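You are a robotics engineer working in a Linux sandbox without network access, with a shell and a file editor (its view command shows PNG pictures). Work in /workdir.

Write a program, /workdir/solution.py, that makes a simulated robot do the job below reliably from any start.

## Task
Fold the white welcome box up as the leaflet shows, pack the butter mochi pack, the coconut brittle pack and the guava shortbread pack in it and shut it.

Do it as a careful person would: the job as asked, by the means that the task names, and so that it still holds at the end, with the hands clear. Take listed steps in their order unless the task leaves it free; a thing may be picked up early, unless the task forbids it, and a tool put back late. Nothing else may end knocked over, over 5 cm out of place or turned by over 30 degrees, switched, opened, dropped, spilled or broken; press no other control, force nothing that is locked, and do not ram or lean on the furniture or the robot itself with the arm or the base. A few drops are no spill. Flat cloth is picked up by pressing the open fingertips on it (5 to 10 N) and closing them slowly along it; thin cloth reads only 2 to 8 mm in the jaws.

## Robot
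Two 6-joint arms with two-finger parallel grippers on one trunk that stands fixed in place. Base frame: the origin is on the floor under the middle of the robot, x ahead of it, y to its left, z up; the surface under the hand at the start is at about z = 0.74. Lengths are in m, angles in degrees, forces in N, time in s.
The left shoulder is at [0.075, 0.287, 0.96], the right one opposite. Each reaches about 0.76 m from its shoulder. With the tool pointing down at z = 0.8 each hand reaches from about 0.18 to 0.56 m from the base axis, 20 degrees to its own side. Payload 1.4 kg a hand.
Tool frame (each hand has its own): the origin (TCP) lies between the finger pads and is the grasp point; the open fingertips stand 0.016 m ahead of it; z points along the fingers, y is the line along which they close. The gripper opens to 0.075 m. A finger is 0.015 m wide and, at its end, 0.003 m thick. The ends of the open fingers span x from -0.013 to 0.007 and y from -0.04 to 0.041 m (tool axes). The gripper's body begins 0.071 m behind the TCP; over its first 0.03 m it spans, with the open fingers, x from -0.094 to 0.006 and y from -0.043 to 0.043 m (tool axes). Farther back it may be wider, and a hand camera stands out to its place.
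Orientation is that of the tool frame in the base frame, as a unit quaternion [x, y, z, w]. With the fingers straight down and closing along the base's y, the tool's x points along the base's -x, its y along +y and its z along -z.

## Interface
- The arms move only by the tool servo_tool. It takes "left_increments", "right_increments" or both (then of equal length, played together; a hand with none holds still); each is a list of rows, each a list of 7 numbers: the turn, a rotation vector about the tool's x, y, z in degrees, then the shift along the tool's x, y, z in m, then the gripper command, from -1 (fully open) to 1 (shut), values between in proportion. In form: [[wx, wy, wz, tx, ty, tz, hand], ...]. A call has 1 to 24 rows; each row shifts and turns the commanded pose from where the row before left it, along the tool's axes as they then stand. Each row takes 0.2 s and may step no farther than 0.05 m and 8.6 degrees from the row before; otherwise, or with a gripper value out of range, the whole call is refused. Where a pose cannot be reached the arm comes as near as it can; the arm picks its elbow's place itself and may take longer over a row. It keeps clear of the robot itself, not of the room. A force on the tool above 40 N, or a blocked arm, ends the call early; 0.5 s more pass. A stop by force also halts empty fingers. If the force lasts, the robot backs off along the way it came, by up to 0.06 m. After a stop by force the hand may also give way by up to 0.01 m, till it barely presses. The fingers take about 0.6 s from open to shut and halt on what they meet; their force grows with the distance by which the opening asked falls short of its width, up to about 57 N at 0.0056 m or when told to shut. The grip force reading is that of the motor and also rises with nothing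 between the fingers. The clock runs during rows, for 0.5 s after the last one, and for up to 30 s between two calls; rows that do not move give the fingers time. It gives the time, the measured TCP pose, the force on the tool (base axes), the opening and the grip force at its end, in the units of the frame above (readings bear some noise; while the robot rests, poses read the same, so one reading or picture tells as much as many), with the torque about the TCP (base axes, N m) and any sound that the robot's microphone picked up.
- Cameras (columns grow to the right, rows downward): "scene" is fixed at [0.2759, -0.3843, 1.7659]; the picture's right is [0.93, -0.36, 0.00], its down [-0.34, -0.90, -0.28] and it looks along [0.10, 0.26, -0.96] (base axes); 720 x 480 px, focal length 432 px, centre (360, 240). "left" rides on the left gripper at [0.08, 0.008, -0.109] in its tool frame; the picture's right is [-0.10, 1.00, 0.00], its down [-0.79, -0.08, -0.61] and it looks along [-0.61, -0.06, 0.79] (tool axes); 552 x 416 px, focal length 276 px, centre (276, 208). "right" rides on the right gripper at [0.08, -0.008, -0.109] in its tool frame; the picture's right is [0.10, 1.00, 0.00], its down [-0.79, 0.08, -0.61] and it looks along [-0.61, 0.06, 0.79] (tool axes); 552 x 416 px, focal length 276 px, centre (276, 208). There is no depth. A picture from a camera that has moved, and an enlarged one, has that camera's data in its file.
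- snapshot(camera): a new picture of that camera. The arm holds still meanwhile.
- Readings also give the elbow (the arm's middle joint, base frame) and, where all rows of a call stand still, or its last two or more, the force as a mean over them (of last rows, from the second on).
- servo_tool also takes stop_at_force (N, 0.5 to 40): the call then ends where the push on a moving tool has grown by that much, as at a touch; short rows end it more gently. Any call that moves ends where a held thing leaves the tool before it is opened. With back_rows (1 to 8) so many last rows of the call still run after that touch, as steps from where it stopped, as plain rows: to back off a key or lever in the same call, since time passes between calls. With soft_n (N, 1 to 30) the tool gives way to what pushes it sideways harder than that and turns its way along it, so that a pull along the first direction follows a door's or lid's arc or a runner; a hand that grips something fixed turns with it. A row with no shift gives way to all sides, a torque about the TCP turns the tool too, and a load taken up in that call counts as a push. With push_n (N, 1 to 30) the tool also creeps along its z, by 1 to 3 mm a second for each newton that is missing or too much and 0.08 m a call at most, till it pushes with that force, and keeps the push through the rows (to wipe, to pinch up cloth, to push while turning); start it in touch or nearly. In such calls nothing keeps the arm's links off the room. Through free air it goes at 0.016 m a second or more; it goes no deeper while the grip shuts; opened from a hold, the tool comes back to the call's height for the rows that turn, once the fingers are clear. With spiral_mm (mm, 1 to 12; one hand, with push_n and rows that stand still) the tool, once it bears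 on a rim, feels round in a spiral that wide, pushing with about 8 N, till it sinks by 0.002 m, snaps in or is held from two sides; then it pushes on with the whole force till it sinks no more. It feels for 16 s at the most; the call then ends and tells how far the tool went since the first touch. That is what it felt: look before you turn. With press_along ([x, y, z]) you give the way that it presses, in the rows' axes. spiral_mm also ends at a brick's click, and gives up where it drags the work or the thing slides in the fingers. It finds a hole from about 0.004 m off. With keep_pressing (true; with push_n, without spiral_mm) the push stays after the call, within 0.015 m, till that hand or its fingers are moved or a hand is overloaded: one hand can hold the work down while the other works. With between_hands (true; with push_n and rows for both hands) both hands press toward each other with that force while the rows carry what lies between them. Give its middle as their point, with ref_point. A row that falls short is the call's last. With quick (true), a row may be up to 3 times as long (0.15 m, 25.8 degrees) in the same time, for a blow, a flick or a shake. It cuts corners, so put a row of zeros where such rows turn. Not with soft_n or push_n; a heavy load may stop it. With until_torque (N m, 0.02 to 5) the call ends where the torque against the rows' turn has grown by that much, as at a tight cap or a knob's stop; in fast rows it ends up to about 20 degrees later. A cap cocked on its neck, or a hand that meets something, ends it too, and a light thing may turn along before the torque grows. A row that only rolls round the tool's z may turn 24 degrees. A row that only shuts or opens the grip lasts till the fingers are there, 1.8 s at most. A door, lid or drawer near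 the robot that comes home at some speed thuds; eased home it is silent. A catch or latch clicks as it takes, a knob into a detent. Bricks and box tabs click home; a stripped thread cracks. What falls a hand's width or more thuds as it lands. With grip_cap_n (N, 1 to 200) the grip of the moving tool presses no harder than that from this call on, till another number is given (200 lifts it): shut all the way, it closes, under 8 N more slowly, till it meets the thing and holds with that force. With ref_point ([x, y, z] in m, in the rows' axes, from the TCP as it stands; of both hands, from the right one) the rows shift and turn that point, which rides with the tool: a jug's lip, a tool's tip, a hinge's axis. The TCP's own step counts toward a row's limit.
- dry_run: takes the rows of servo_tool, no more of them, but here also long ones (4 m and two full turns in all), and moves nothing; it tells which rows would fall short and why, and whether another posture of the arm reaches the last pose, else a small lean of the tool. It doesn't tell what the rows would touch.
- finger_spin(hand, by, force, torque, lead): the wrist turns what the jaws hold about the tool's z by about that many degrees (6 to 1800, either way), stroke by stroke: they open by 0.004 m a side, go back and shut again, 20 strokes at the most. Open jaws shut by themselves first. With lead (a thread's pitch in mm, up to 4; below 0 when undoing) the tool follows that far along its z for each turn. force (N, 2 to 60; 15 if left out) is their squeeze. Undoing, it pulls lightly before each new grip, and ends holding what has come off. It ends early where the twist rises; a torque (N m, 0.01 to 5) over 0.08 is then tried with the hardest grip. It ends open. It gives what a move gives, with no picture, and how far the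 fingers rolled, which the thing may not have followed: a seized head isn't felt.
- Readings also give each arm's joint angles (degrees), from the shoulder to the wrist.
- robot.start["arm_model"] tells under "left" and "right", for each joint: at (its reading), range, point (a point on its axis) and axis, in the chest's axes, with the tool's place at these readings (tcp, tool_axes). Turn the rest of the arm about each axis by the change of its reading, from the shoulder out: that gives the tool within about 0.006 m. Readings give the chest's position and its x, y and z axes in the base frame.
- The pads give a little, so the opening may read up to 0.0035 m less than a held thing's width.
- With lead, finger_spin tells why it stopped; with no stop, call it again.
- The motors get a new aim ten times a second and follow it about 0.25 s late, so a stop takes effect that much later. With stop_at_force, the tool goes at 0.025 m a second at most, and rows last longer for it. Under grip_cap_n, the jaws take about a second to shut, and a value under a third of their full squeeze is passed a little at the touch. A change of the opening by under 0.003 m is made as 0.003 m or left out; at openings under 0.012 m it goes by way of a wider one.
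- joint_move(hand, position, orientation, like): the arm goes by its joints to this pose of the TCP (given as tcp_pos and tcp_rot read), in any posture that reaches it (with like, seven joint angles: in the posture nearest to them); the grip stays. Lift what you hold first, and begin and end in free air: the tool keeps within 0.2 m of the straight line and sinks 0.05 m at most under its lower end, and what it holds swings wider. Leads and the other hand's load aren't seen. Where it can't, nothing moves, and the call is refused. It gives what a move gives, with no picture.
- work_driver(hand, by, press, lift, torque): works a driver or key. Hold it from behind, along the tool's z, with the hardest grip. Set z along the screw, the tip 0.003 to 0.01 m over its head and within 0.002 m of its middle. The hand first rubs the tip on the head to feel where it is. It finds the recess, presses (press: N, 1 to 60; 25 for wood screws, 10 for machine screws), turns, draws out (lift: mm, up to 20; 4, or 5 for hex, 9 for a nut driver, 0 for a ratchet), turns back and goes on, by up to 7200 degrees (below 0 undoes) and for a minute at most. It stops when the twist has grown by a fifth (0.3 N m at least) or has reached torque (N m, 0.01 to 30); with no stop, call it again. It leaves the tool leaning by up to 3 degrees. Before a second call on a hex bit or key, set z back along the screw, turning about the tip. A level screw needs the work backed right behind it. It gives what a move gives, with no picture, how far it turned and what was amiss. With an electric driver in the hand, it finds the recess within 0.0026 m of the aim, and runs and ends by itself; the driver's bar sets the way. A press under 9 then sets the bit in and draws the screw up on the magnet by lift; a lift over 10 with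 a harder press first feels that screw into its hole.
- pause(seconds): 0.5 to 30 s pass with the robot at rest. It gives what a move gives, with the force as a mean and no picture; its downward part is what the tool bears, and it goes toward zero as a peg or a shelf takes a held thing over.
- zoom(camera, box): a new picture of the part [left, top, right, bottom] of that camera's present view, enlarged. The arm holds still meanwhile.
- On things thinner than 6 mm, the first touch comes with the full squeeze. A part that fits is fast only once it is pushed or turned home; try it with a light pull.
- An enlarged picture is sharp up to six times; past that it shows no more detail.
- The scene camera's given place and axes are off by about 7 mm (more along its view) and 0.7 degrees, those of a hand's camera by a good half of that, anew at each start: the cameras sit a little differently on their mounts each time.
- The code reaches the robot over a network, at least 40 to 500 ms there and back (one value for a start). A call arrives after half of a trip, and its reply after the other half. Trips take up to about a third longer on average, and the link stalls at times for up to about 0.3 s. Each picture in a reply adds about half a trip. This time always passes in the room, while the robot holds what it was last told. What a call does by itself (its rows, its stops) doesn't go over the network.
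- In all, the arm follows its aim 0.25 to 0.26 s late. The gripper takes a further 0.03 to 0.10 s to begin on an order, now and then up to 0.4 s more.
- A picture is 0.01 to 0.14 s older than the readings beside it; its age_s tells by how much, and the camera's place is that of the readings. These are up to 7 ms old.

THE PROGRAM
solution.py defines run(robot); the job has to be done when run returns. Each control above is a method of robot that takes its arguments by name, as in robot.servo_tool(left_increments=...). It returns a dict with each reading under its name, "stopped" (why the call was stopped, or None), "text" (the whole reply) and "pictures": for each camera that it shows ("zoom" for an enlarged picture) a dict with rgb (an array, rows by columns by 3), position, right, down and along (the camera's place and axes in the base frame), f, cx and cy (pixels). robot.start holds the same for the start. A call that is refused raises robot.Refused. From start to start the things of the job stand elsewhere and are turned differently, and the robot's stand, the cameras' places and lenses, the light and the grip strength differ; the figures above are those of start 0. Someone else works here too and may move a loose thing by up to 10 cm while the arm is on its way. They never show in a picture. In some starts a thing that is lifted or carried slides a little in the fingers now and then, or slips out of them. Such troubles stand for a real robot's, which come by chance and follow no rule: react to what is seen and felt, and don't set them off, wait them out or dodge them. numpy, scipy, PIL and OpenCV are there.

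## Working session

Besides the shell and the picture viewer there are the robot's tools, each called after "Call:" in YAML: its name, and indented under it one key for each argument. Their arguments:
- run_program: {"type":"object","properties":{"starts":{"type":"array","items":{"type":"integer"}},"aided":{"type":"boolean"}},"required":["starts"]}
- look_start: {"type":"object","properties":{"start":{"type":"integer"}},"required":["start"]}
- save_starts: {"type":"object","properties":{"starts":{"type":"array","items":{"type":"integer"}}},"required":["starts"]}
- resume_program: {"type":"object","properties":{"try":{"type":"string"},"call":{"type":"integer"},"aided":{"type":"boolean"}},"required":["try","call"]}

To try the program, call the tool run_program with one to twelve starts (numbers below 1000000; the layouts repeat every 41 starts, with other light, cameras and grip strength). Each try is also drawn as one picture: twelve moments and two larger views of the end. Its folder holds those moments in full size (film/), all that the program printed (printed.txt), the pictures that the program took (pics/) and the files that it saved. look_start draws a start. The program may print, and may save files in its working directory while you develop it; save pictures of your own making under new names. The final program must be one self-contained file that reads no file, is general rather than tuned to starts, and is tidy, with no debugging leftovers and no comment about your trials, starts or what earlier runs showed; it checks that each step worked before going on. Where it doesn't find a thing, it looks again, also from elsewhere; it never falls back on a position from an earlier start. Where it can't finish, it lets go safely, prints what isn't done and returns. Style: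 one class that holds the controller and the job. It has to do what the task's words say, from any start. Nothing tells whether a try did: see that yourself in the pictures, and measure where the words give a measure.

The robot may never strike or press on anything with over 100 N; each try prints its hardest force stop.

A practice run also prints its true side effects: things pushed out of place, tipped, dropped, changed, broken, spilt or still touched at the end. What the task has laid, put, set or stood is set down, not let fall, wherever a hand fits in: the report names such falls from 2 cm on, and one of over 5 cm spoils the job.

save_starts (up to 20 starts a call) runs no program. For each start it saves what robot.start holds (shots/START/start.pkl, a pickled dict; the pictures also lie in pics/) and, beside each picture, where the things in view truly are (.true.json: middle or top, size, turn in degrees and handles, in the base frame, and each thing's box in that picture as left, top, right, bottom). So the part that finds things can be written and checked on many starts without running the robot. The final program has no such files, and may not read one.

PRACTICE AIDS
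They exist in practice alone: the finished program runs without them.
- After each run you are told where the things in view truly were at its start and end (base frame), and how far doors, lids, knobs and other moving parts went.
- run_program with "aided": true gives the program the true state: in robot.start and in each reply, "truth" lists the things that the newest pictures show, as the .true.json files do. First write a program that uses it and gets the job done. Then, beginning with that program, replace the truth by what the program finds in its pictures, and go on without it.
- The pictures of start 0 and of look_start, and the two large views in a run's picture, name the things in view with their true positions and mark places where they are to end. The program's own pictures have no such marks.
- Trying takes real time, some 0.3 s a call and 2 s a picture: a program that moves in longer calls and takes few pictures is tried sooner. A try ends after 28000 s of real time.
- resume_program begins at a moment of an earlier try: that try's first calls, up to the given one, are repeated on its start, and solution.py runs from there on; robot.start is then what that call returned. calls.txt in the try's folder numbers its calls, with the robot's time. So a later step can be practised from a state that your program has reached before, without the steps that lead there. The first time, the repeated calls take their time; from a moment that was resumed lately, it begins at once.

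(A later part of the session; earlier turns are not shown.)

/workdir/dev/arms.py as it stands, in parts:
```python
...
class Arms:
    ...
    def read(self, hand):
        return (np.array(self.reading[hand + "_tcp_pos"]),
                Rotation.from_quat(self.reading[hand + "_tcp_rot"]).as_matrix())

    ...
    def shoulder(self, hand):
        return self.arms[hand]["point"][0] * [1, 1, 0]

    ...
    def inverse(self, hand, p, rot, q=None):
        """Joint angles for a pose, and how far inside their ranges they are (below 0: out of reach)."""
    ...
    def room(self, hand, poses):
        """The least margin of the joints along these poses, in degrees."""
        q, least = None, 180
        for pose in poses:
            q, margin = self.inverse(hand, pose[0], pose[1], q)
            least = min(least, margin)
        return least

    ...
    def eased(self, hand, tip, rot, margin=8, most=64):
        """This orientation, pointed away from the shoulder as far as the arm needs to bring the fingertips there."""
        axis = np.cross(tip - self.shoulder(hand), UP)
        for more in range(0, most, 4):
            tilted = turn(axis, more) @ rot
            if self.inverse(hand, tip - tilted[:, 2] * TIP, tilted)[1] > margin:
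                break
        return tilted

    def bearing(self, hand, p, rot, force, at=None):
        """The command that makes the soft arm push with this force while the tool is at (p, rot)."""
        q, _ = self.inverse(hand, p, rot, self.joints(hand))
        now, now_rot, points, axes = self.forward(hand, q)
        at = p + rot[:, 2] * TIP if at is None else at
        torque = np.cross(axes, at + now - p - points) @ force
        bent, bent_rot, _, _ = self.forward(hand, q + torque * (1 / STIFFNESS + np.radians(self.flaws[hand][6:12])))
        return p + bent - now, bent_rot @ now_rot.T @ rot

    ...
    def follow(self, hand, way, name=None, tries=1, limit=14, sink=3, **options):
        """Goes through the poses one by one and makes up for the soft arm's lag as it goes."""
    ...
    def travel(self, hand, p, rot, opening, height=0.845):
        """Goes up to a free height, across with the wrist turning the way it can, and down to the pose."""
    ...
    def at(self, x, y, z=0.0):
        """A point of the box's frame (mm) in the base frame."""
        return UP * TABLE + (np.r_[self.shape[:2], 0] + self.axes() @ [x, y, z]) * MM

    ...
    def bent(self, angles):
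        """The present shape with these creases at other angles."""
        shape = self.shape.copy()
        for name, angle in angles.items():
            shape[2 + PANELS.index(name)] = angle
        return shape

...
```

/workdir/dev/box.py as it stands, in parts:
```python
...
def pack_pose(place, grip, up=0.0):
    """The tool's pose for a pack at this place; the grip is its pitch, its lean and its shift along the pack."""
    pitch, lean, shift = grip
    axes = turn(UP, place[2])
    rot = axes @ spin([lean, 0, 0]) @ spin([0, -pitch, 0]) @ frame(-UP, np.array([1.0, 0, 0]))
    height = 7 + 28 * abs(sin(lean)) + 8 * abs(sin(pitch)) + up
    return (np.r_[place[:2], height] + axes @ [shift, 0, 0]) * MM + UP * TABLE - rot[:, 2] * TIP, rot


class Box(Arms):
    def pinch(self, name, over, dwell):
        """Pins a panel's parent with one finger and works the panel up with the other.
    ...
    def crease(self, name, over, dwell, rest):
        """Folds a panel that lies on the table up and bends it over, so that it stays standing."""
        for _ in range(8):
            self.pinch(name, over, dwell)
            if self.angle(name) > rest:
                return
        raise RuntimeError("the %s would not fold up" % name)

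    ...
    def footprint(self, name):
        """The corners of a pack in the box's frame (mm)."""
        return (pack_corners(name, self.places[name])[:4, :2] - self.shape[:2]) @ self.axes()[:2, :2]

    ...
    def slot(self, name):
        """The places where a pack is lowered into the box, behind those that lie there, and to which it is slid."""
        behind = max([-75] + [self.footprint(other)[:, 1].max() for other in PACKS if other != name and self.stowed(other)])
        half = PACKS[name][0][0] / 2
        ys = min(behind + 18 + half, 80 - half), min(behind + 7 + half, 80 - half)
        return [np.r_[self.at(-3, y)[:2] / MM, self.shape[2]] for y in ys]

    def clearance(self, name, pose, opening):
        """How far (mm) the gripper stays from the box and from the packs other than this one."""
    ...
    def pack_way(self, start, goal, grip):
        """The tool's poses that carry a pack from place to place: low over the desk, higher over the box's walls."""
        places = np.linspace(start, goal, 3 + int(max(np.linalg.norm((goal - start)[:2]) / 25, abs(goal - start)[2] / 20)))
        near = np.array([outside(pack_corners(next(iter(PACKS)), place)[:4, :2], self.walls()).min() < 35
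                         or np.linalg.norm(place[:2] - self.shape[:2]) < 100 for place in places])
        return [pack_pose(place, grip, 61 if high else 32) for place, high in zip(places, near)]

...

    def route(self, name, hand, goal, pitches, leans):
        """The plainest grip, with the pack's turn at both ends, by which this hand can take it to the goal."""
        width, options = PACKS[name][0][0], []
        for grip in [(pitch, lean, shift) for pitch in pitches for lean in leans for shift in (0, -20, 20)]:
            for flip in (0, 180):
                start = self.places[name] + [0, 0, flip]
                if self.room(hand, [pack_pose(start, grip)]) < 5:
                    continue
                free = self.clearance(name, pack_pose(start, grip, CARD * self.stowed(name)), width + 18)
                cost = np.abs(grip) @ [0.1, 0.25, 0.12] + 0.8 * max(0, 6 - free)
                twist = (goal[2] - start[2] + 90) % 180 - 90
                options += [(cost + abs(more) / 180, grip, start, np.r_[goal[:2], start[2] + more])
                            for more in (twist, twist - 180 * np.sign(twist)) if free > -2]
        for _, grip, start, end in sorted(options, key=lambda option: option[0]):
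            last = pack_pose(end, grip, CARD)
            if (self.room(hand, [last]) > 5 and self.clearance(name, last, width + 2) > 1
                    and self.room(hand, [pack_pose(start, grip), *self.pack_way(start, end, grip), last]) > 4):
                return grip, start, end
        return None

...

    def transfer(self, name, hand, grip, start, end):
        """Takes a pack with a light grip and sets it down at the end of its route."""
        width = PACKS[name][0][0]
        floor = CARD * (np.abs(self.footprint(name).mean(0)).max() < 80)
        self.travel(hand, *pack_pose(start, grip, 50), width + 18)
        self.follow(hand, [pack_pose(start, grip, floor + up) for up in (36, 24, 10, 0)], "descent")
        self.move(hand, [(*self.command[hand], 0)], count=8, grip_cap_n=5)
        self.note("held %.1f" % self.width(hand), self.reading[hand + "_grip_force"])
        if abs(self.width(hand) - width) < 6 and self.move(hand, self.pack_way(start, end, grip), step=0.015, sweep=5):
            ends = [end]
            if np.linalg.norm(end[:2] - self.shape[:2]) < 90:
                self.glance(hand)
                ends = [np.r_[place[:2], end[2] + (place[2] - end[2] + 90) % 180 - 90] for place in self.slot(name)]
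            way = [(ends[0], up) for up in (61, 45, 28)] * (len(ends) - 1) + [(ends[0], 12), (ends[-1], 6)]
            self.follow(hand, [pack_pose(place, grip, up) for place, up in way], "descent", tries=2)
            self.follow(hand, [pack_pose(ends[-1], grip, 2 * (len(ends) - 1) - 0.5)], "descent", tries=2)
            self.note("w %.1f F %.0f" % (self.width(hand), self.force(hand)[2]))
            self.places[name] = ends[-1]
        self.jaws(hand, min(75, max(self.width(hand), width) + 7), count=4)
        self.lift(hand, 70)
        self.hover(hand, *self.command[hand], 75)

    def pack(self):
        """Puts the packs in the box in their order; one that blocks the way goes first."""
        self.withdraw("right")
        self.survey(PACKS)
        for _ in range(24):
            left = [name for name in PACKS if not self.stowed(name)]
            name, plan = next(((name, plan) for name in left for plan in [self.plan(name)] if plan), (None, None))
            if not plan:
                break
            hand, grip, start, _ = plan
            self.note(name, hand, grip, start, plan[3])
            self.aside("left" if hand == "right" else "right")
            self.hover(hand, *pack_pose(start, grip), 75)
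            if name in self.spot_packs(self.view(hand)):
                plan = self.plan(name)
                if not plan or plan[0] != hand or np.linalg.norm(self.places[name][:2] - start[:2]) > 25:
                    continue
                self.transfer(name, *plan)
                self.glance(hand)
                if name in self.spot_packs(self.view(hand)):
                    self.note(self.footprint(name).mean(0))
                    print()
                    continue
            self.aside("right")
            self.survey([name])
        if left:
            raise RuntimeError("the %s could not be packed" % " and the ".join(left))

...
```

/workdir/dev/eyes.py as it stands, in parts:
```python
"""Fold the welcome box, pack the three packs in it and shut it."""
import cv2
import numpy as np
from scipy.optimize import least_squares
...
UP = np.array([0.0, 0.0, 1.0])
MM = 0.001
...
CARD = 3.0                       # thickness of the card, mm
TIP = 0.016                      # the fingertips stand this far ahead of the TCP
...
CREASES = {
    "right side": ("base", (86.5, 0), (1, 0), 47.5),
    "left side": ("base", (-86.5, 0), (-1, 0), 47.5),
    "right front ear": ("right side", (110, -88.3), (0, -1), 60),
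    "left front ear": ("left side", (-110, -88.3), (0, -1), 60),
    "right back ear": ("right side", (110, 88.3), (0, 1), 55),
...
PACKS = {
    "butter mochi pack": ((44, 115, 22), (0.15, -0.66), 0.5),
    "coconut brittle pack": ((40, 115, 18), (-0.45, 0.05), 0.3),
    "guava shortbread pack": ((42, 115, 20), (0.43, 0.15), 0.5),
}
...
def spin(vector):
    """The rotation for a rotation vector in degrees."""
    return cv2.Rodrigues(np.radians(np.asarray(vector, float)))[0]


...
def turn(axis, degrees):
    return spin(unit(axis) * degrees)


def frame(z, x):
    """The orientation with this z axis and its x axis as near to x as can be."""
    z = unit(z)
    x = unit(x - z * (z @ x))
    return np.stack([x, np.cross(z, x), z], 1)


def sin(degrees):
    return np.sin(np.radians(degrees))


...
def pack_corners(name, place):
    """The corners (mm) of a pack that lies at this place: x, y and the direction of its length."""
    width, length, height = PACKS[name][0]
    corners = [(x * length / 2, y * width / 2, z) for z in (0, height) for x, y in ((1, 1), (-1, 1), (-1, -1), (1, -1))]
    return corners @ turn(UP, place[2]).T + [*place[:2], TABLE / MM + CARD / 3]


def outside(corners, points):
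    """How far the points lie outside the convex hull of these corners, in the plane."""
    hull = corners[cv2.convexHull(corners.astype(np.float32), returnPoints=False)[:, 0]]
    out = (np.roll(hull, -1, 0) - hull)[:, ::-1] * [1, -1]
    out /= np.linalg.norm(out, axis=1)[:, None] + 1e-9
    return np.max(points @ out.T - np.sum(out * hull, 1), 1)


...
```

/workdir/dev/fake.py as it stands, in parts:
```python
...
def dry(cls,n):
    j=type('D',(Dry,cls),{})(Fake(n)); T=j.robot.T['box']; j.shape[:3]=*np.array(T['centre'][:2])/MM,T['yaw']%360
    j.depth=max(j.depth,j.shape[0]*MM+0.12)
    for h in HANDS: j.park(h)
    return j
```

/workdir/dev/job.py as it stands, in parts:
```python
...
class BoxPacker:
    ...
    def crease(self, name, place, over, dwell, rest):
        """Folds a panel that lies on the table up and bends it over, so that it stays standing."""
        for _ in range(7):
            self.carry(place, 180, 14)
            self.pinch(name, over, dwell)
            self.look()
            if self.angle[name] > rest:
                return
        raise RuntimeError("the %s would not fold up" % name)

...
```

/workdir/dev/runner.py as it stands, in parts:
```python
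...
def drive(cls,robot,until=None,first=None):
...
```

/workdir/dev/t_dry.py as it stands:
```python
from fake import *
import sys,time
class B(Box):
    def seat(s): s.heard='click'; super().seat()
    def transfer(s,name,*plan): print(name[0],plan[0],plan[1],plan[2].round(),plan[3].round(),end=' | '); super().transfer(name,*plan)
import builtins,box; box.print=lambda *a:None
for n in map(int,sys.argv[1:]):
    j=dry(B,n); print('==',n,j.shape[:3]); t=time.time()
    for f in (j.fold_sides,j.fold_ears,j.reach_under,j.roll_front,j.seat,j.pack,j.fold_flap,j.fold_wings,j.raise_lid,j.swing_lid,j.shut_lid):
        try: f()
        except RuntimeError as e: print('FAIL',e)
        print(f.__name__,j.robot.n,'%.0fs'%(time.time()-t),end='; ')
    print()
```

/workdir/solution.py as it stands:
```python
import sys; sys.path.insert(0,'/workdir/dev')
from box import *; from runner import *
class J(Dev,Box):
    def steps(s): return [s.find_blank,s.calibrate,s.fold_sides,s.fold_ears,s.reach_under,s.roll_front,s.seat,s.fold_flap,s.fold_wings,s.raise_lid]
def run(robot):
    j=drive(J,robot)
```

```bash
cd /workdir/dev; python - <<'E'
s=open('arms.py').read()
old=s[s.index("        axis = np.cross(tip - self.shoulder(hand), UP)\n"):s.index("    def bearing(")]
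new='''        axis, best = np.cross(tip - self.shoulder(hand), UP), (-np.inf, rot)
        for more in range(0, most, 4):
            tilted = turn(axis, more) @ rot
            spare = self.inverse(hand, tip - tilted[:, 2] * TIP, tilted)[1]
            if spare > best[0]:
                best = spare + 1, tilted
            if spare > margin:
                break
        return best[1]

'''
s=s.replace(old,new); open('arms.py','w').write(s)
s=open('box.py').read()
s=s.replace("height = 7 + 28 * abs(sin(lean)) + 8 * abs(sin(pitch)) + up","height = max(7, 3 + 30 * abs(sin(lean))) + 7 * abs(sin(pitch)) + up")
i,j=s.index("    def route(self"),s.index("    def transfer(self")
s=s[:i]+'''    def route(self, name, hand, goal, grips, skews=(0,)):
        """The plainest grip by which this hand can take a pack to the goal, and the pack's place at both ends.

        Jaws that come down askew turn the pack as they shut."""
        width, options = PACKS[name][0][0], []
        for grip, skew, flip in itertools.product(grips, skews, (0, 180)):
            start = self.places[name] + [0, 0, flip]
            start += grip[2] * (turn(UP, start[2]) - turn(UP, start[2] + skew))[:, 0] + [0, 0, skew]
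            twist = (goal[2] - start[2] + 90) % 180 - 90
            cost = np.abs(grip) @ [0.1, 0.3, 0.12] + abs(skew) / 7
            options += [(cost + abs(more) / 180, grip, start, np.r_[goal[:2], start[2] + more], width + 18 + abs(skew) / 2)
                        for more in (twist, twist - 180 * np.sign(twist))]
        best = np.inf, None
        for cost, grip, start, end, opening in sorted(options, key=lambda option: option[0]):
            first, last = pack_pose(start, grip, self.floor(name)), pack_pose(end, grip, CARD)
            if cost > best[0] or self.room(hand, [first]) < 5 or self.room(hand, [last]) < 5:
                continue
            free = self.clearance(name, first, opening)
            cost += 0.8 * max(0, 6 - free)
            if (free > -2 and cost < best[0] and self.clearance(name, last, width + 2) > 1
                    and self.room(hand, [first, *self.pack_way(start, end, grip), last]) > 4):
                best = cost, (hand, grip, start, end, opening)
        return best[1]

    def plan(self, name):
        """A route for a pack: into the box, or else to the free strip before it, which both hands reach."""
        grips = list(itertools.product((0, 10, -10, 20), (0,), (0, -20, 20)))
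        for hand in ("right", "left"):
            route = self.route(name, hand, self.slot(name)[0], grips)
            if route:
                return route
        grips = list(itertools.product((0, 12, -12, 24, -24, 34, 44), (0, 10, -10), (0, -22, 22)))
        for hand, x, y in itertools.product(("left", "right"), (0, 50, -50), (-150, -200)):
            stage = np.r_[self.at(x, y)[:2] / MM, self.shape[2]]
            rim = np.linspace(*pack_corners(name, stage)[[[0, 3], [1, 2]], :2], 9).reshape(-1, 2)
            gaps = [outside(pack_corners(other, self.places[other])[:4, :2], rim).min() for other in set(PACKS) - {name}]
            if min(gaps) > 14 and np.linalg.norm(self.places[name][:2] - stage[:2]) > 25:
                route = self.route(name, hand, stage, grips, (0, 22, -22))
                if route:
                    return route
        return None

    def floor(self, name):
        """How high over the desk a pack lies (mm)."""
        return CARD * (np.abs(self.footprint(name).mean(0)).max() < 80)

'''+s[j:]
s=s.replace('''    def transfer(self, name, hand, grip, start, end):''','''    def transfer(self, name, hand, grip, start, end, opening):''')
s=s.replace('''        floor = CARD * (np.abs(self.footprint(name).mean(0)).max() < 80)
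        self.travel(hand, *pack_pose(start, grip, 50), width + 18)
        self.follow(hand, [pack_pose(start, grip, floor + up) for up in (36, 24, 10, 0)], "descent")''','''        self.travel(hand, *pack_pose(start, grip, 34 + 8 * self.floor(name)), opening)
        self.follow(hand, [pack_pose(start, grip, self.floor(name) + up) for up in (28, 22, 10, 0)], "descent")''')
s=s.replace("hand, grip, start, _ = plan","hand, grip, start = plan[:3]")
s=s.replace('''np.linalg.norm(self.places[name][:2] - start[:2]) > 25:
                    continue''','''np.linalg.norm(self.places[name][:2] - start[:2]) > 30:
                    continue''')
open('box.py','w').write(s)
s=open('eyes.py').read(); s=s.replace('import cv2\n','import itertools\n\nimport cv2\n',1); open('eyes.py','w').write(s)
E
cat > t_route.py <<'E'
from fake import *
import sys,time
rng=np.random.default_rng(int(sys.argv[1]))
j=dry(Box,5); j.shape=j.bent({n:90 for n in list(CREASES)[:9]}); name='coconut brittle pack'
for k in range(45):
    cy=rng.uniform(-260,-80); j.shape[:3]=430,cy,180; x=rng.choice([rng.uniform(280,640),rng.uniform(560,640)]); j.depth=max(0.605,x*MM-0.04)
    j.places={'butter mochi pack':np.r_[430,cy-47,180.],'guava shortbread pack':np.r_[0,900,0.],name:np.r_[x,cy+rng.uniform(225,380),rng.uniform(0,180)]}
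    t=time.time(); p=j.plan(name); v=j.places[name][:2]-[60,300]
    if p is None or p[1][0]>24 or time.time()-t>5: print('%d'%cy,j.places[name].round(),'d%d r%d'%(np.linalg.norm(v),(j.places[name][2]-np.degrees(np.arctan2(v[1],v[0]))+90)%180-90),p and (p[0],p[1],p[4]),'%.1fs'%(time.time()-t))
E
(python t_route.py 1 > /tmp/a.txt 2>&1 &  python t_dry.py 19 18 > /tmp/b.txt 2>&1; wait); cat /tmp/a.txt /tmp/b.txt | cut -c1-700
```

```text
-172 [633. 136.  50.] d596 r65 None 57.0s
-245 [629.  53.  49.] d620 r72 None 59.3s
-221 [624.  27.  87.] d626 r-67 None 51.6s
-192 [613. 103. 106.] d587 r-54 None 52.9s
-236 [623. 108.  95.] d594 r-66 None 53.0s
-189 [631. 143.  94.] d592 r-70 None 53.7s
-204 [635. 174. 136.] d588 r-31 None 55.0s
-256 [638.  84.  80.] d616 r-79 None 55.1s
== 19 [424. -77. 195.]
fold_sides 195 2s; fold_ears 290 2s; reach_under 311 3s; roll_front 343 3s; seat 355 3s; b left (-10, 0, 0) [336. 244. 161.] [433. -42. 180.] | c left (0, 0, 0) [468. 259. 240.] [430.  73. 180.] | c right (-10, 0, 0) [430.  73. 180.] [433. -91. 180.] | g left (0, 0, 0) [439. 164. 180.] [430.  73. 180.] | g right (-10, 0, 0) [430.  73. 180.] [ 433. -136.  180.] | pack 446 8s; fold_flap 510 8s; fold_wings 667 9s; raise_lid 693 10s; swing_lid 707 10s; shut_lid 728 10s; 
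== 18 [ 485. -260.  156.]
fold_sides 217 1s; fold_ears 313 3s; reach_under 334 3s; roll_front 366 4s; seat 378 4s; b right (-10, 0, 20) [436.  80. 174.] [ 433. -225.  180.] | g right (0, 0, 0) [444.  -1. 180.] [ 433. -275.  180.] | FAIL the coconut brittle pack could not be packed
pack 419 127s; fold_flap 483 128s; fold_wings 642 129s; raise_lid 669 129s; swing_lid 683 129s; shut_lid 704 129s; 
```

```bash
cd /workdir/dev; python - <<'E'
s=open('box.py').read()
s=s.replace("spin([0, -pitch, 0]) @ frame(-UP, np.array([1.0, 0, 0]))","spin([0, pitch, 0]) @ frame(-UP, np.array([1.0, 0, 0]))")
i,j=s.index("    def route(self"),s.index("    def floor(self")
s=s[:i]+'''    def route(self, name, hand, goals, pitches, leans=(0,), skews=(0,)):
        """The plainest way for this hand to take a pack to one of the goals: hand, grip, start, end and opening.

        Jaws that come down askew turn the pack as they shut."""
        width, best = PACKS[name][0][0], (np.inf, None)
        choices = [(np.abs(choice) @ [0.1, 0.3, 0.12, 0.14], *choice)
                   for choice in itertools.product(pitches, leans, (0, -21, 21), skews)]
        for (cost, *grip, skew), flip in itertools.product(sorted(choices), (0, 180)):
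            start, opening = self.places[name] + [0, 0, flip], width + 18 + abs(skew) / 2
            start += grip[2] * (turn(UP, start[2]) - turn(UP, start[2] + skew))[:, 0] + [0, 0, skew]
            first = pack_pose(start, grip, self.floor(name))
            if cost >= best[0] or self.room(hand, [first, pack_pose(start, grip, 32)]) < 4:
                continue
            free = self.clearance(name, first, opening)
            for (rank, goal), around in itertools.product(enumerate(goals if free > -2 else []), (0, 180)):
                twist = (goal[2] - start[2] + 90) % 180 - 90
                end = np.r_[goal[:2], start[2] + twist - around * np.sign(twist)]
                last, total = pack_pose(end, grip, CARD), cost + 0.8 * max(0, 6 - free) + abs(end - start)[2] / 180 + rank / 4
                if (total < best[0] and self.room(hand, [last]) > 4 and self.clearance(name, last, width + 2) > 1
                        and self.room(hand, [first, *self.pack_way(start, end, grip), last]) > 3):
                    best = total, (hand, grip, start, end, opening)
        return best[1]

    def plan(self, name):
        """A route for a pack: into the box, or else to the free strip before it, which both hands reach."""
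        stages = []
        for y, x in itertools.product((-150, -200), (0, 50, -50)):
            stage = np.r_[self.at(x, y)[:2] / MM, self.shape[2]]
            rim = np.linspace(*pack_corners(name, stage)[[[0, 3], [1, 2]], :2], 9).reshape(-1, 2)
            gaps = [outside(pack_corners(other, self.places[other])[:4, :2], rim).min() for other in set(PACKS) - {name}]
            if min(gaps) > 14 and np.linalg.norm(self.places[name][:2] - stage[:2]) > 25:
                stages.append(stage)
        ways = [(hand, self.slot(name)[:1], (0, 10, -10, 20)) for hand in ("right", "left")]
        ways += [(hand, stages, (0, 12, -12, 24, -24, 34, 44), (0, 10, -10), (0, 22, -22)) for hand in HANDS]
        return next(filter(None, (self.route(name, *way) for way in ways)), None)

'''+s[j:]
open('box.py','w').write(s)
E
(python t_route.py 1 > /tmp/a.txt 2>&1 &  python t_dry.py 0 18 14 > /tmp/b.txt 2>&1; wait); cat /tmp/a.txt /tmp/b.txt | cut -c1-700
```

```text
-111 [604. 118. 136.] d573 r-25 ('left', [34, 0, 0], 58.0) 0.9s
-172 [633. 136.  50.] d596 r65 ('left', [44, 0, 0], 69.0) 2.7s
-231 [601.  12. 112.] d613 r-39 ('left', [44, 0, 0], 58.0) 1.3s
-108 [601. 139. 148.] d564 r-15 ('left', [34, 0, 0], 58.0) 0.9s
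-245 [629.  53.  49.] d620 r72 ('left', [44, 0, 0], 69.0) 2.8s
-258 [618.  96.  51.] d593 r70 ('left', [34, 0, 0], 69.0) 2.2s
-221 [624.  27.  87.] d626 r-67 ('left', [44, -10, 0], 69.0) 4.5s
-98 [607. 130. 121.] d573 r-41 ('left', [44, 0, 0], 58.0) 1.3s
-192 [615.  94.   1.] d592 r21 ('left', [34, 0, 0], 58.0) 0.9s
-129 [594. 194. 146.] d544 r-22 ('left', [34, 0, 0], 58.0) 1.0s
-192 [613. 103. 106.] d587 r-54 ('left', [44, 0, 0], 69.0) 2.5s
-85 [623. 232. 165.] d567 r-7 ('left', [34, 0, 0], 58.0) 1.0s
-236 [623. 108.  95.] d594 r-66 ('left', [44, -10, 0], 69.0) 4.1s
-233 [627.  38. 152.] d625 r-2 ('left', [44, 0, 0], 58.0) 1.3s
-189 [631. 143.  94.] d592 r-70 ('left', [44, -10, 0], 69.0) 4.1s
-204 [635. 174. 136.] d588 r-31 ('left', [44, 0, 21], 58.0) 2.4s
-256 [638.  84.  80.] d616 r-79 ('right', [44, 10, 21], 69.0) 9.5s
-222 [606.  50. 180.] d600 r24 ('left', [34, 0, 0], 58.0) 0.8s
-210 [564.  42.  35.] d565 r61 ('left', [34, 0, 0], 58.0) 1.1s
-243 [581.  27.  18.] d588 r45 ('left', [34, 0, 0], 58.0) 0.9s
== 0 [ 503. -211.  170.]
fold_sides 217 1s; fold_ears 313 2s; reach_under 334 3s; roll_front 366 3s; seat 378 3s; g right [0, 0, 0] [418.  14. 270.] [ 433. -185.  180.] | b left [0, 0, 0] [438. 161. 180.] [380. -71. 180.] | b right [0, 0, 0] [380. -71. 180.] [ 433. -235.  180.] | c left [24, 0, 0] [566.  30. 161.] [430. -71. 180.] | c right [10, 0, 0] [430. -71. 180.] [ 433. -281.  180.] | pack 470 24s; fold_flap 534 25s; fold_wings 693 26s; raise_lid 720 26s; swing_lid 734 27s; shut_lid 755 27s; 
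== 18 [ 485. -260.  156.]
fold_sides 217 1s; fold_ears 313 3s; reach_under 334 3s; roll_front 366 4s; seat 378 4s; b right [20, 0, 0] [436.  80. 174.] [ 433. -225.  180.] | c left [44, 0, 21] [645.  13. 135.] [ 430. -110.  180.] | c right [0, 0, 0] [ 430. -110.  180.] [ 433. -274.  180.] | g right [10, 0, 0] [444.  -1. 180.] [ 433. -319.  180.] | pack 455 14s; fold_flap 519 14s; fold_wings 678 16s; raise_lid 705 16s; swing_lid 719 16s; shut_lid 740 16s; 
== 14 [ 492. -240.  152.]
fold_sides 217 2s; fold_ears 313 3s; reach_under 334 3s; roll_front 366 4s; seat 378 4s; b right [20, 0, 0] [403. 119. 177.] [ 433. -205.  180.] | c left [34, 0, 0] [598.  14. 154.] [430. -90. 180.] | c right [0, 0, 0] [430. -90. 180.] [ 433. -254.  180.] | g right [10, 0, 0] [443.  18. 207.] [ 433. -299.  180.] | pack 453 7s; fold_flap 517 7s; fold_wings 676 9s; raise_lid 703 9s; swing_lid 718 9s; !! left call 736 row 2 of 7 margin -0.2 [ 44.  79.  14.  82. 102.  44.] [ 0.4 -0.1  0.8] ['lift', 'shut_lid', '<module>']
!! left call 736 row 3 of 7 margin -0.6 [ 44.  78.  14.  82. 102.  44.] [ 0.4 -0.1  0.8] ['lift', 'shut_lid', '<module>']
shut_lid 739 9s; 
```

```bash
cd /workdir; python - <<'E'
s=open('dev/box.py').read()
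s=s.replace("itertools.product((-150, -200), (0, 50, -50))","itertools.product((-150, -136, -200), (0, -50, 50, -100))").replace("rank / 4","rank / 6")
s=s.replace("        for _ in range(8):\n            self.pinch(name","        for _ in range(7):\n            self.pinch(name")
open('dev/box.py','w').write(s)
open('solution.py','w').write('''import sys; sys.path.insert(0,'/workdir/dev')
from box import *; from runner import *
class J(Dev,Box):
    def steps(s): return [s.find_blank,s.calibrate,s.fold_sides,s.fold_ears,s.reach_under,s.roll_front,s.seat,s.pack,s.fold_flap,s.fold_wings,s.raise_lid,s.swing_lid,s.shut_lid]
def run(robot):
    j=drive(J,robot)
''')
E
cd dev; python t_dry.py 0 | cut -c1-600
```

```text
== 0 [ 503. -211.  170.]
fold_sides 217 1s; fold_ears 313 2s; reach_under 334 2s; roll_front 366 3s; seat 378 3s; b left [12, 0, 0] [438. 161. 180.] [380. -85. 180.] | b right [0, 0, 0] [380. -85. 180.] [ 433. -186.  180.] | c left [24, 0, 0] [566.  30. 161.] [430. -85. 180.] | c right [0, 0, 0] [430. -85. 180.] [ 433. -235.  180.] | g right [10, 0, 0] [418.  14. 270.] [ 433. -280.  180.] | pack 469 8s; fold_flap 533 9s; fold_wings 692 10s; raise_lid 719 10s; swing_lid 733 10s; shut_lid 754 10s; 
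```

Call:
run_program:
  starts: [5,6,2,0]
  aided: true

```text
start 5: the program ran to its end; ended at 413 s after 297 calls; force stops 1, the hardest at 40 N; side effects: none; picture: runs/084_start5/film.png
truly, at the start (base frame, m): white welcome box middle [0.519, -0.19, 0.741], turned 170.0 degrees; butter mochi pack middle [0.431, 0.134, 0.751], turned 91.0 degrees; white welcome box inside top [0.519, -0.191, 0.743], turned 170.0 degrees; coconut brittle pack middle [0.577, 0.183, 0.749], turned -99.0 degrees; guava shortbread pack middle [0.583, 0.083, 0.75], turned -98.0 degrees; white welcome box right side middle [0.41, -0.171, 0.741], turned to 0.0 degrees (shut 90.0, open 0.0); white welcome box right front ear middle [0.43, -0.056, 0.741], turned to -0.0 degrees (shut 90.0, open 0.0); white welcome box inner wall middle [0.547, -0.022, 0.741], turned to 0.0 degrees (shut 90.0, open 0.0); white welcome box right back ear middle [0.391, -0.285, 0.741], turned to 0.0 degrees (shut 90.0, open 0.0); white welcome box wall top middle [0.543, -0.049, 0.741], turned to -0.0 degrees (shut 90.0, open 0.0); white welcome box front wall middle [0.538, -0.076, 0.741], turned to -0.0 degrees (shut 90.0, open 0.0); white welcome box back wall middle [0.5, -0.304, 0.741], turned to -0.0 degrees (shut 90.0, open 0.0); white welcome box right lid wing middle [0.382, -0.399, 0.741], turned to 0.0 degrees (shut 90.0, open 0.0); white welcome box left front ear middle [0.648, -0.092, 0.741], turned to -0.0 degrees (shut 90.0, open 0.0)
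truly, at the end (base frame, m): white welcome box middle [0.575, -0.204, 0.742], turned 171.0 degrees; butter mochi pack middle [0.431, 0.134, 0.751], turned 91.0 degrees; white welcome box inside top [0.575, -0.206, 0.743], turned 171.0 degrees; coconut brittle pack middle [0.577, 0.183, 0.749], turned -99.0 degrees; guava shortbread pack middle [0.583, 0.083, 0.75], turned -98.0 degrees; white welcome box right side middle [0.486, -0.19, 0.765], turned to 80.5 degrees (shut 90.0, open 0.0); white welcome box right back ear middle [0.468, -0.304, 0.765], turned to -1.1 degrees (shut 90.0, open 0.0); white welcome box right front ear middle [0.503, -0.074, 0.765], turned to -1.1 degrees (shut 90.0, open 0.0); white welcome box back wall middle [0.557, -0.318, 0.741], turned to -0.0 degrees (shut 90.0, open 0.0); white welcome box front wall middle [0.593, -0.089, 0.742], turned to 0.0 degrees (shut 90.0, open 0.0); white welcome box wall top middle [0.597, -0.062, 0.742], turned to 0.0 degrees (shut 90.0, open 0.0); white welcome box inner wall middle [0.601, -0.036, 0.742], turned to 0.0 degrees (shut 90.0, open 0.0); white welcome box left side middle [0.684, -0.221, 0.742], turned to 0.1 degrees (shut 90.0, open 0.0); white welcome box left back ear middle [0.667, -0.335, 0.742], turned to 0.0 degrees (shut 90.0, open 0.0); white welcome box left front ear middle [0.702, -0.105, 0.742], turned to 0.3 degrees (shut 90.0, open 0.0); white welcome box right lid wing middle [0.441, -0.415, 0.742], turned to 0.0 degrees (shut 90.0, open 0.0)
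truly, parts that move: white welcome box right side turns from 90 (shut) to 0 (open) degrees: 0 at the start, 0 to 140 on the way, 80.5 at the end; white welcome box right front ear turns from 90 (shut) to 0 (open) degrees: -0 at the start, -10.7 to 0.1 on the way, -1.1 at the end; white welcome box inner wall turns from 90 (shut) to 0 (open) degrees: 0 at the start, 0 to 0 on the way, 0 at the end; white welcome box right back ear turns from 90 (shut) to 0 (open) degrees: 0 at the start, -10.7 to 1.3 on the way, -1.1 at the end; white welcome box wall top turns from 90 (shut) to 0 (open) degrees: -0 at the start, -0 to -0 on the way, 0 at the end; white welcome box front wall turns from 90 (shut) to 0 (open) degrees: -0 at the start, -0 to 0.2 on the way, 0 at the end; white welcome box back wall turns from 90 (shut) to 0 (open) degrees: -0 at the start, -0 to 0.2 on the way, -0 at the end; white welcome box right lid wing turns from 90 (shut) to 0 (open) degrees: 0 at the start, 0 to 0 on the way, 0 at the end
find_blank@4 calibrate@41 FAIL the right side would not fold up
 [297] t413 [0.575, -0.204] 171.0  rs=80

start 6: the program ran to its end; ended at 405 s after 275 calls; force stops 0; side effects: none; picture: runs/084_start6/film.png
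truly, at the start (base frame, m): white welcome box middle [0.404, -0.141, 0.741], turned 162.0 degrees; butter mochi pack middle [0.291, 0.138, 0.751], turned -169.0 degrees; white welcome box inside top [0.403, -0.143, 0.743], turned 162.0 degrees; coconut brittle pack middle [0.516, 0.181, 0.749], turned 11.0 degrees; guava shortbread pack middle [0.406, 0.194, 0.75], turned 109.0 degrees; white welcome box right side middle [0.298, -0.108, 0.741], turned to 0.0 degrees (shut 90.0, open 0.0); white welcome box right back ear middle [0.263, -0.217, 0.741], turned to 0.0 degrees (shut 90.0, open 0.0); white welcome box right front ear middle [0.334, 0.004, 0.741], turned to -0.0 degrees (shut 90.0, open 0.0); white welcome box back wall middle [0.368, -0.252, 0.741], turned to -0.0 degrees (shut 90.0, open 0.0); white welcome box front wall middle [0.439, -0.031, 0.741], turned to -0.0 degrees (shut 90.0, open 0.0); white welcome box inner wall middle [0.455, 0.021, 0.741], turned to 0.0 degrees (shut 90.0, open 0.0); white welcome box wall top middle [0.447, -0.005, 0.741], turned to -0.0 degrees (shut 90.0, open 0.0); white welcome box left side middle [0.509, -0.175, 0.741], turned to 0.0 degrees (shut 90.0, open 0.0); white welcome box right lid wing middle [0.238, -0.329, 0.741], turned to 0.0 degrees (shut 90.0, open 0.0); white welcome box left back ear middle [0.474, -0.285, 0.741], turned to 0.0 degrees (shut 90.0, open 0.0); white welcome box lid middle [0.335, -0.357, 0.741], turned to 0.0 degrees (shut 90.0, open 0.0)
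truly, at the end (base frame, m): white welcome box middle [0.467, -0.158, 0.742], turned 163.0 degrees; butter mochi pack middle [0.291, 0.138, 0.751], turned -169.0 degrees; white welcome box inside top [0.466, -0.16, 0.743], turned 163.0 degrees; coconut brittle pack middle [0.516, 0.181, 0.749], turned 11.0 degrees; guava shortbread pack middle [0.406, 0.194, 0.75], turned 109.0 degrees; white welcome box right side middle [0.381, -0.132, 0.766], turned to 84.1 degrees (shut 90.0, open 0.0); white welcome box right back ear middle [0.348, -0.243, 0.765], turned to -0.7 degrees (shut 90.0, open 0.0); white welcome box right front ear middle [0.415, -0.02, 0.765], turned to -0.5 degrees (shut 90.0, open 0.0); white welcome box back wall middle [0.433, -0.269, 0.742], turned to -0.0 degrees (shut 90.0, open 0.0); white welcome box front wall middle [0.5, -0.047, 0.742], turned to -0.0 degrees (shut 90.0, open 0.0); white welcome box wall top middle [0.508, -0.021, 0.741], turned to -0.0 degrees (shut 90.0, open 0.0); white welcome box inner wall middle [0.515, 0.005, 0.742], turned to 0.0 degrees (shut 90.0, open 0.0); white welcome box left side middle [0.573, -0.19, 0.742], turned to 0.0 degrees (shut 90.0, open 0.0); white welcome box left back ear middle [0.539, -0.3, 0.742], turned to 0.0 degrees (shut 90.0, open 0.0); white welcome box left front ear middle [0.606, -0.077, 0.742], turned to 0.5 degrees (shut 90.0, open 0.0); white welcome box right lid wing middle [0.304, -0.349, 0.742], turned to 0.0 degrees (shut 90.0, open 0.0)
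truly, parts that move: white welcome box right side turns from 90 (shut) to 0 (open) degrees: 0 at the start, 0 to 142.8 on the way, 84.1 at the end; white welcome box right back ear turns from 90 (shut) to 0 (open) degrees: 0 at the start, -14.2 to 1.1 on the way, -0.7 at the end; white welcome box right front ear turns from 90 (shut) to 0 (open) degrees: -0 at the start, -13.9 to 1 on the way, -0.5 at the end; white welcome box back wall turns from 90 (shut) to 0 (open) degrees: -0 at the start, -0 to 0.1 on the way, -0 at the end; white welcome box front wall turns from 90 (shut) to 0 (open) degrees: -0 at the start, -0 to 0.1 on the way, -0 at the end; white welcome box inner wall turns from 90 (shut) to 0 (open) degrees: 0 at the start, 0 to 0 on the way, 0 at the end; white welcome box wall top turns from 90 (shut) to 0 (open) degrees: -0 at the start, -0 to -0 on the way, -0 at the end; white welcome box left side turns from 90 (shut) to 0 (open) degrees: 0 at the start, 0 to 0 on the way, 0 at the end
find_blank@4 calibrate@40 FAIL the right side would not fold up
 [275] t404 [0.467, -0.158] 163.0  rs=84

start 2: the program ran to its end; ended at 1239 s after 766 calls; force stops 1, the hardest at 40 N; side effects: none; picture: runs/084_start2/film.png
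truly, at the start (base frame, m): white welcome box middle [0.478, -0.1, 0.741], turned 169.0 degrees; butter mochi pack middle [0.445, 0.218, 0.751], turned -91.0 degrees; white welcome box inside top [0.478, -0.102, 0.743], turned 169.0 degrees; coconut brittle pack middle [0.611, 0.229, 0.749], turned -109.0 degrees; guava shortbread pack middle [0.529, 0.146, 0.75], turned -87.0 degrees; white welcome box right side middle [0.369, -0.078, 0.741], turned to 0.0 degrees (shut 90.0, open 0.0); white welcome box right back ear middle [0.347, -0.191, 0.741], turned to 0.0 degrees (shut 90.0, open 0.0); white welcome box right front ear middle [0.392, 0.037, 0.741], turned to -0.0 degrees (shut 90.0, open 0.0); white welcome box back wall middle [0.455, -0.213, 0.741], turned to -0.0 degrees (shut 90.0, open 0.0); white welcome box front wall middle [0.501, 0.014, 0.741], turned to -0.0 degrees (shut 90.0, open 0.0); white welcome box right lid wing middle [0.334, -0.305, 0.741], turned to 0.0 degrees (shut 90.0, open 0.0); white welcome box wall top middle [0.506, 0.041, 0.741], turned to -0.0 degrees (shut 90.0, open 0.0); white welcome box inner wall middle [0.511, 0.067, 0.741], turned to 0.0 degrees (shut 90.0, open 0.0); white welcome box lid middle [0.434, -0.322, 0.741], turned to 0.0 degrees (shut 90.0, open 0.0); white welcome box left side middle [0.587, -0.121, 0.741], turned to 0.0 degrees (shut 90.0, open 0.0); white welcome box left back ear middle [0.564, -0.234, 0.741], turned to 0.0 degrees (shut 90.0, open 0.0)
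truly, at the end (base frame, m): white welcome box middle [0.403, -0.1, 0.742], turned 178.0 degrees; butter mochi pack middle [0.445, 0.218, 0.751], turned -91.0 degrees; white welcome box inside top [0.403, -0.102, 0.743], turned 178.0 degrees; coconut brittle pack middle [0.611, 0.229, 0.749], turned -109.0 degrees; guava shortbread pack middle [0.529, 0.146, 0.75], turned -87.0 degrees; white welcome box inner wall middle [0.407, 0.014, 0.808], turned to 0.6 degrees (shut 90.0, open 0.0); white welcome box wall top middle [0.407, 0.021, 0.782], turned to 54.0 degrees (shut 90.0, open 0.0); white welcome box front wall middle [0.406, 0.007, 0.76], turned to 50.6 degrees (shut 90.0, open 0.0); white welcome box right front ear middle [0.345, -0.012, 0.769], turned to 93.4 degrees (shut 90.0, open 0.0); white welcome box left front ear middle [0.516, 0.005, 0.764], turned to -45.5 degrees (shut 90.0, open 0.0); white welcome box right side middle [0.314, -0.098, 0.765], turned to 82.5 degrees (shut 90.0, open 0.0); white welcome box left side middle [0.492, -0.103, 0.766], turned to 84.9 degrees (shut 90.0, open 0.0); white welcome box right back ear middle [0.338, -0.187, 0.769], turned to 88.6 degrees (shut 90.0, open 0.0); white welcome box back wall middle [0.4, -0.216, 0.742], turned to 0.0 degrees (shut 90.0, open 0.0); white welcome box left back ear middle [0.508, -0.211, 0.764], turned to -45.0 degrees (shut 90.0, open 0.0); white welcome box lid middle [0.397, -0.326, 0.742], turned to -0.0 degrees (shut 90.0, open 0.0)
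truly, parts that move: white welcome box right side turns from 90 (shut) to 0 (open) degrees: 0 at the start, 0 to 141 on the way, 82.5 at the end; white welcome box right back ear turns from 90 (shut) to 0 (open) degrees: 0 at the start, -13.2 to 160.1 on the way, 88.6 at the end; white welcome box right front ear turns from 90 (shut) to 0 (open) degrees: -0 at the start, -13.2 to 162.5 on the way, 93.4 at the end; white welcome box back wall turns from 90 (shut) to 0 (open) degrees: -0 at the start, -0.1 to 6.3 on the way, 0 at the end; white welcome box front wall turns from 90 (shut) to 0 (open) degrees: -0 at the start, -0.1 to 93.3 on the way, 50.6 at the end; white welcome box right lid wing turns from 90 (shut) to 0 (open) degrees: 0 at the start, 0 to 0 on the way, 0 at the end; white welcome box wall top turns from 90 (shut) to 0 (open) degrees: -0 at the start, -0 to 93.5 on the way, 54 at the end; white welcome box inner wall turns from 90 (shut) to 0 (open) degrees: 0 at the start, -0.6 to 12.6 on the way, 0.6 at the end
find_blank@4 calibrate@41 fold_sides@455 fold_ears@668 reach_under@697 roll_front@739 FAIL the right hand found nothing under it
 [766] t1239 [0.403, -0.1] 178.0  fw=51 lbe=-45 lfe=-46 ls=85 rbe=89 rfe=93 rs=82 wt=54

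start 0: the program ran to its end; ended at 468 s after 280 calls; force stops 0; side effects: none; picture: runs/084_start0/film.png
truly, at the start (base frame, m): white welcome box middle [0.503, -0.211, 0.741], turned 170.0 degrees; butter mochi pack middle [0.438, 0.161, 0.751], turned 90.0 degrees; white welcome box inside top [0.503, -0.213, 0.743], turned 170.0 degrees; coconut brittle pack middle [0.566, 0.03, 0.749], turned -109.0 degrees; guava shortbread pack middle [0.418, 0.014, 0.75], turned 0.0 degrees; white welcome box right side middle [0.394, -0.192, 0.741], turned to 0.0 degrees (shut 90.0, open 0.0); white welcome box right back ear middle [0.374, -0.306, 0.741], turned to 0.0 degrees (shut 90.0, open 0.0); white welcome box right front ear middle [0.414, -0.076, 0.741], turned to -0.0 degrees (shut 90.0, open 0.0); white welcome box back wall middle [0.483, -0.325, 0.741], turned to -0.0 degrees (shut 90.0, open 0.0); white welcome box right lid wing middle [0.364, -0.42, 0.741], turned to 0.0 degrees (shut 90.0, open 0.0); white welcome box front wall middle [0.523, -0.097, 0.741], turned to -0.0 degrees (shut 90.0, open 0.0); white welcome box wall top middle [0.527, -0.07, 0.741], turned to -0.0 degrees (shut 90.0, open 0.0); white welcome box inner wall middle [0.532, -0.043, 0.741], turned to 0.0 degrees (shut 90.0, open 0.0); white welcome box lid middle [0.464, -0.434, 0.741], turned to 0.0 degrees (shut 90.0, open 0.0); white welcome box left side middle [0.612, -0.23, 0.741], turned to 0.0 degrees (shut 90.0, open 0.0); white welcome box left back ear middle [0.592, -0.343, 0.741], turned to 0.0 degrees (shut 90.0, open 0.0)
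truly, at the end (base frame, m): white welcome box middle [0.552, -0.244, 0.742], turned 166.0 degrees; butter mochi pack middle [0.438, 0.161, 0.751], turned 90.0 degrees; white welcome box inside top [0.552, -0.246, 0.743], turned 166.0 degrees; coconut brittle pack middle [0.566, 0.03, 0.749], turned -109.0 degrees; guava shortbread pack middle [0.395, 0.02, 0.75], turned -22.0 degrees; white welcome box right side middle [0.465, -0.222, 0.765], turned to 80.9 degrees (shut 90.0, open 0.0); white welcome box right back ear middle [0.437, -0.334, 0.765], turned to 1.3 degrees (shut 90.0, open 0.0); white welcome box right front ear middle [0.492, -0.108, 0.765], turned to -1.2 degrees (shut 90.0, open 0.0); white welcome box back wall middle [0.524, -0.357, 0.742], turned to -0.0 degrees (shut 90.0, open 0.0); white welcome box front wall middle [0.58, -0.132, 0.742], turned to 0.0 degrees (shut 90.0, open 0.0); white welcome box wall top middle [0.587, -0.105, 0.742], turned to 0.1 degrees (shut 90.0, open 0.0); white welcome box inner wall middle [0.593, -0.079, 0.742], turned to 0.1 degrees (shut 90.0, open 0.0); white welcome box left side middle [0.66, -0.271, 0.742], turned to 0.0 degrees (shut 90.0, open 0.0); white welcome box right lid wing middle [0.399, -0.443, 0.742], turned to 0.0 degrees (shut 90.0, open 0.0); white welcome box left back ear middle [0.631, -0.383, 0.742], turned to 0.0 degrees (shut 90.0, open 0.0); white welcome box left front ear middle [0.688, -0.157, 0.742], turned to 0.1 degrees (shut 90.0, open 0.0)
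truly, parts that move: white welcome box right side turns from 90 (shut) to 0 (open) degrees: 0 at the start, 0 to 138.5 on the way, 80.9 at the end; white welcome box right back ear turns from 90 (shut) to 0 (open) degrees: 0 at the start, -7.5 to 2.3 on the way, 1.3 at the end; white welcome box right front ear turns from 90 (shut) to 0 (open) degrees: -0 at the start, -7.5 to 0.1 on the way, -1.2 at the end; white welcome box back wall turns from 90 (shut) to 0 (open) degrees: -0 at the start, -0 to 0.1 on the way, -0 at the end; white welcome box right lid wing turns from 90 (shut) to 0 (open) degrees: 0 at the start, 0 to 0 on the way, 0 at the end; white welcome box front wall turns from 90 (shut) to 0 (open) degrees: -0 at the start, -0 to 0.4 on the way, 0 at the end; white welcome box wall top turns from 90 (shut) to 0 (open) degrees: -0 at the start, -0 to 0.1 on the way, 0.1 at the end; white welcome box inner wall turns from 90 (shut) to 0 (open) degrees: 0 at the start, 0 to 0.1 on the way, 0.1 at the end
find_blank@4 calibrate@40 FAIL the right side would not fold up
 [280] t467 [0.552, -0.244] 166.0  rs=81
```

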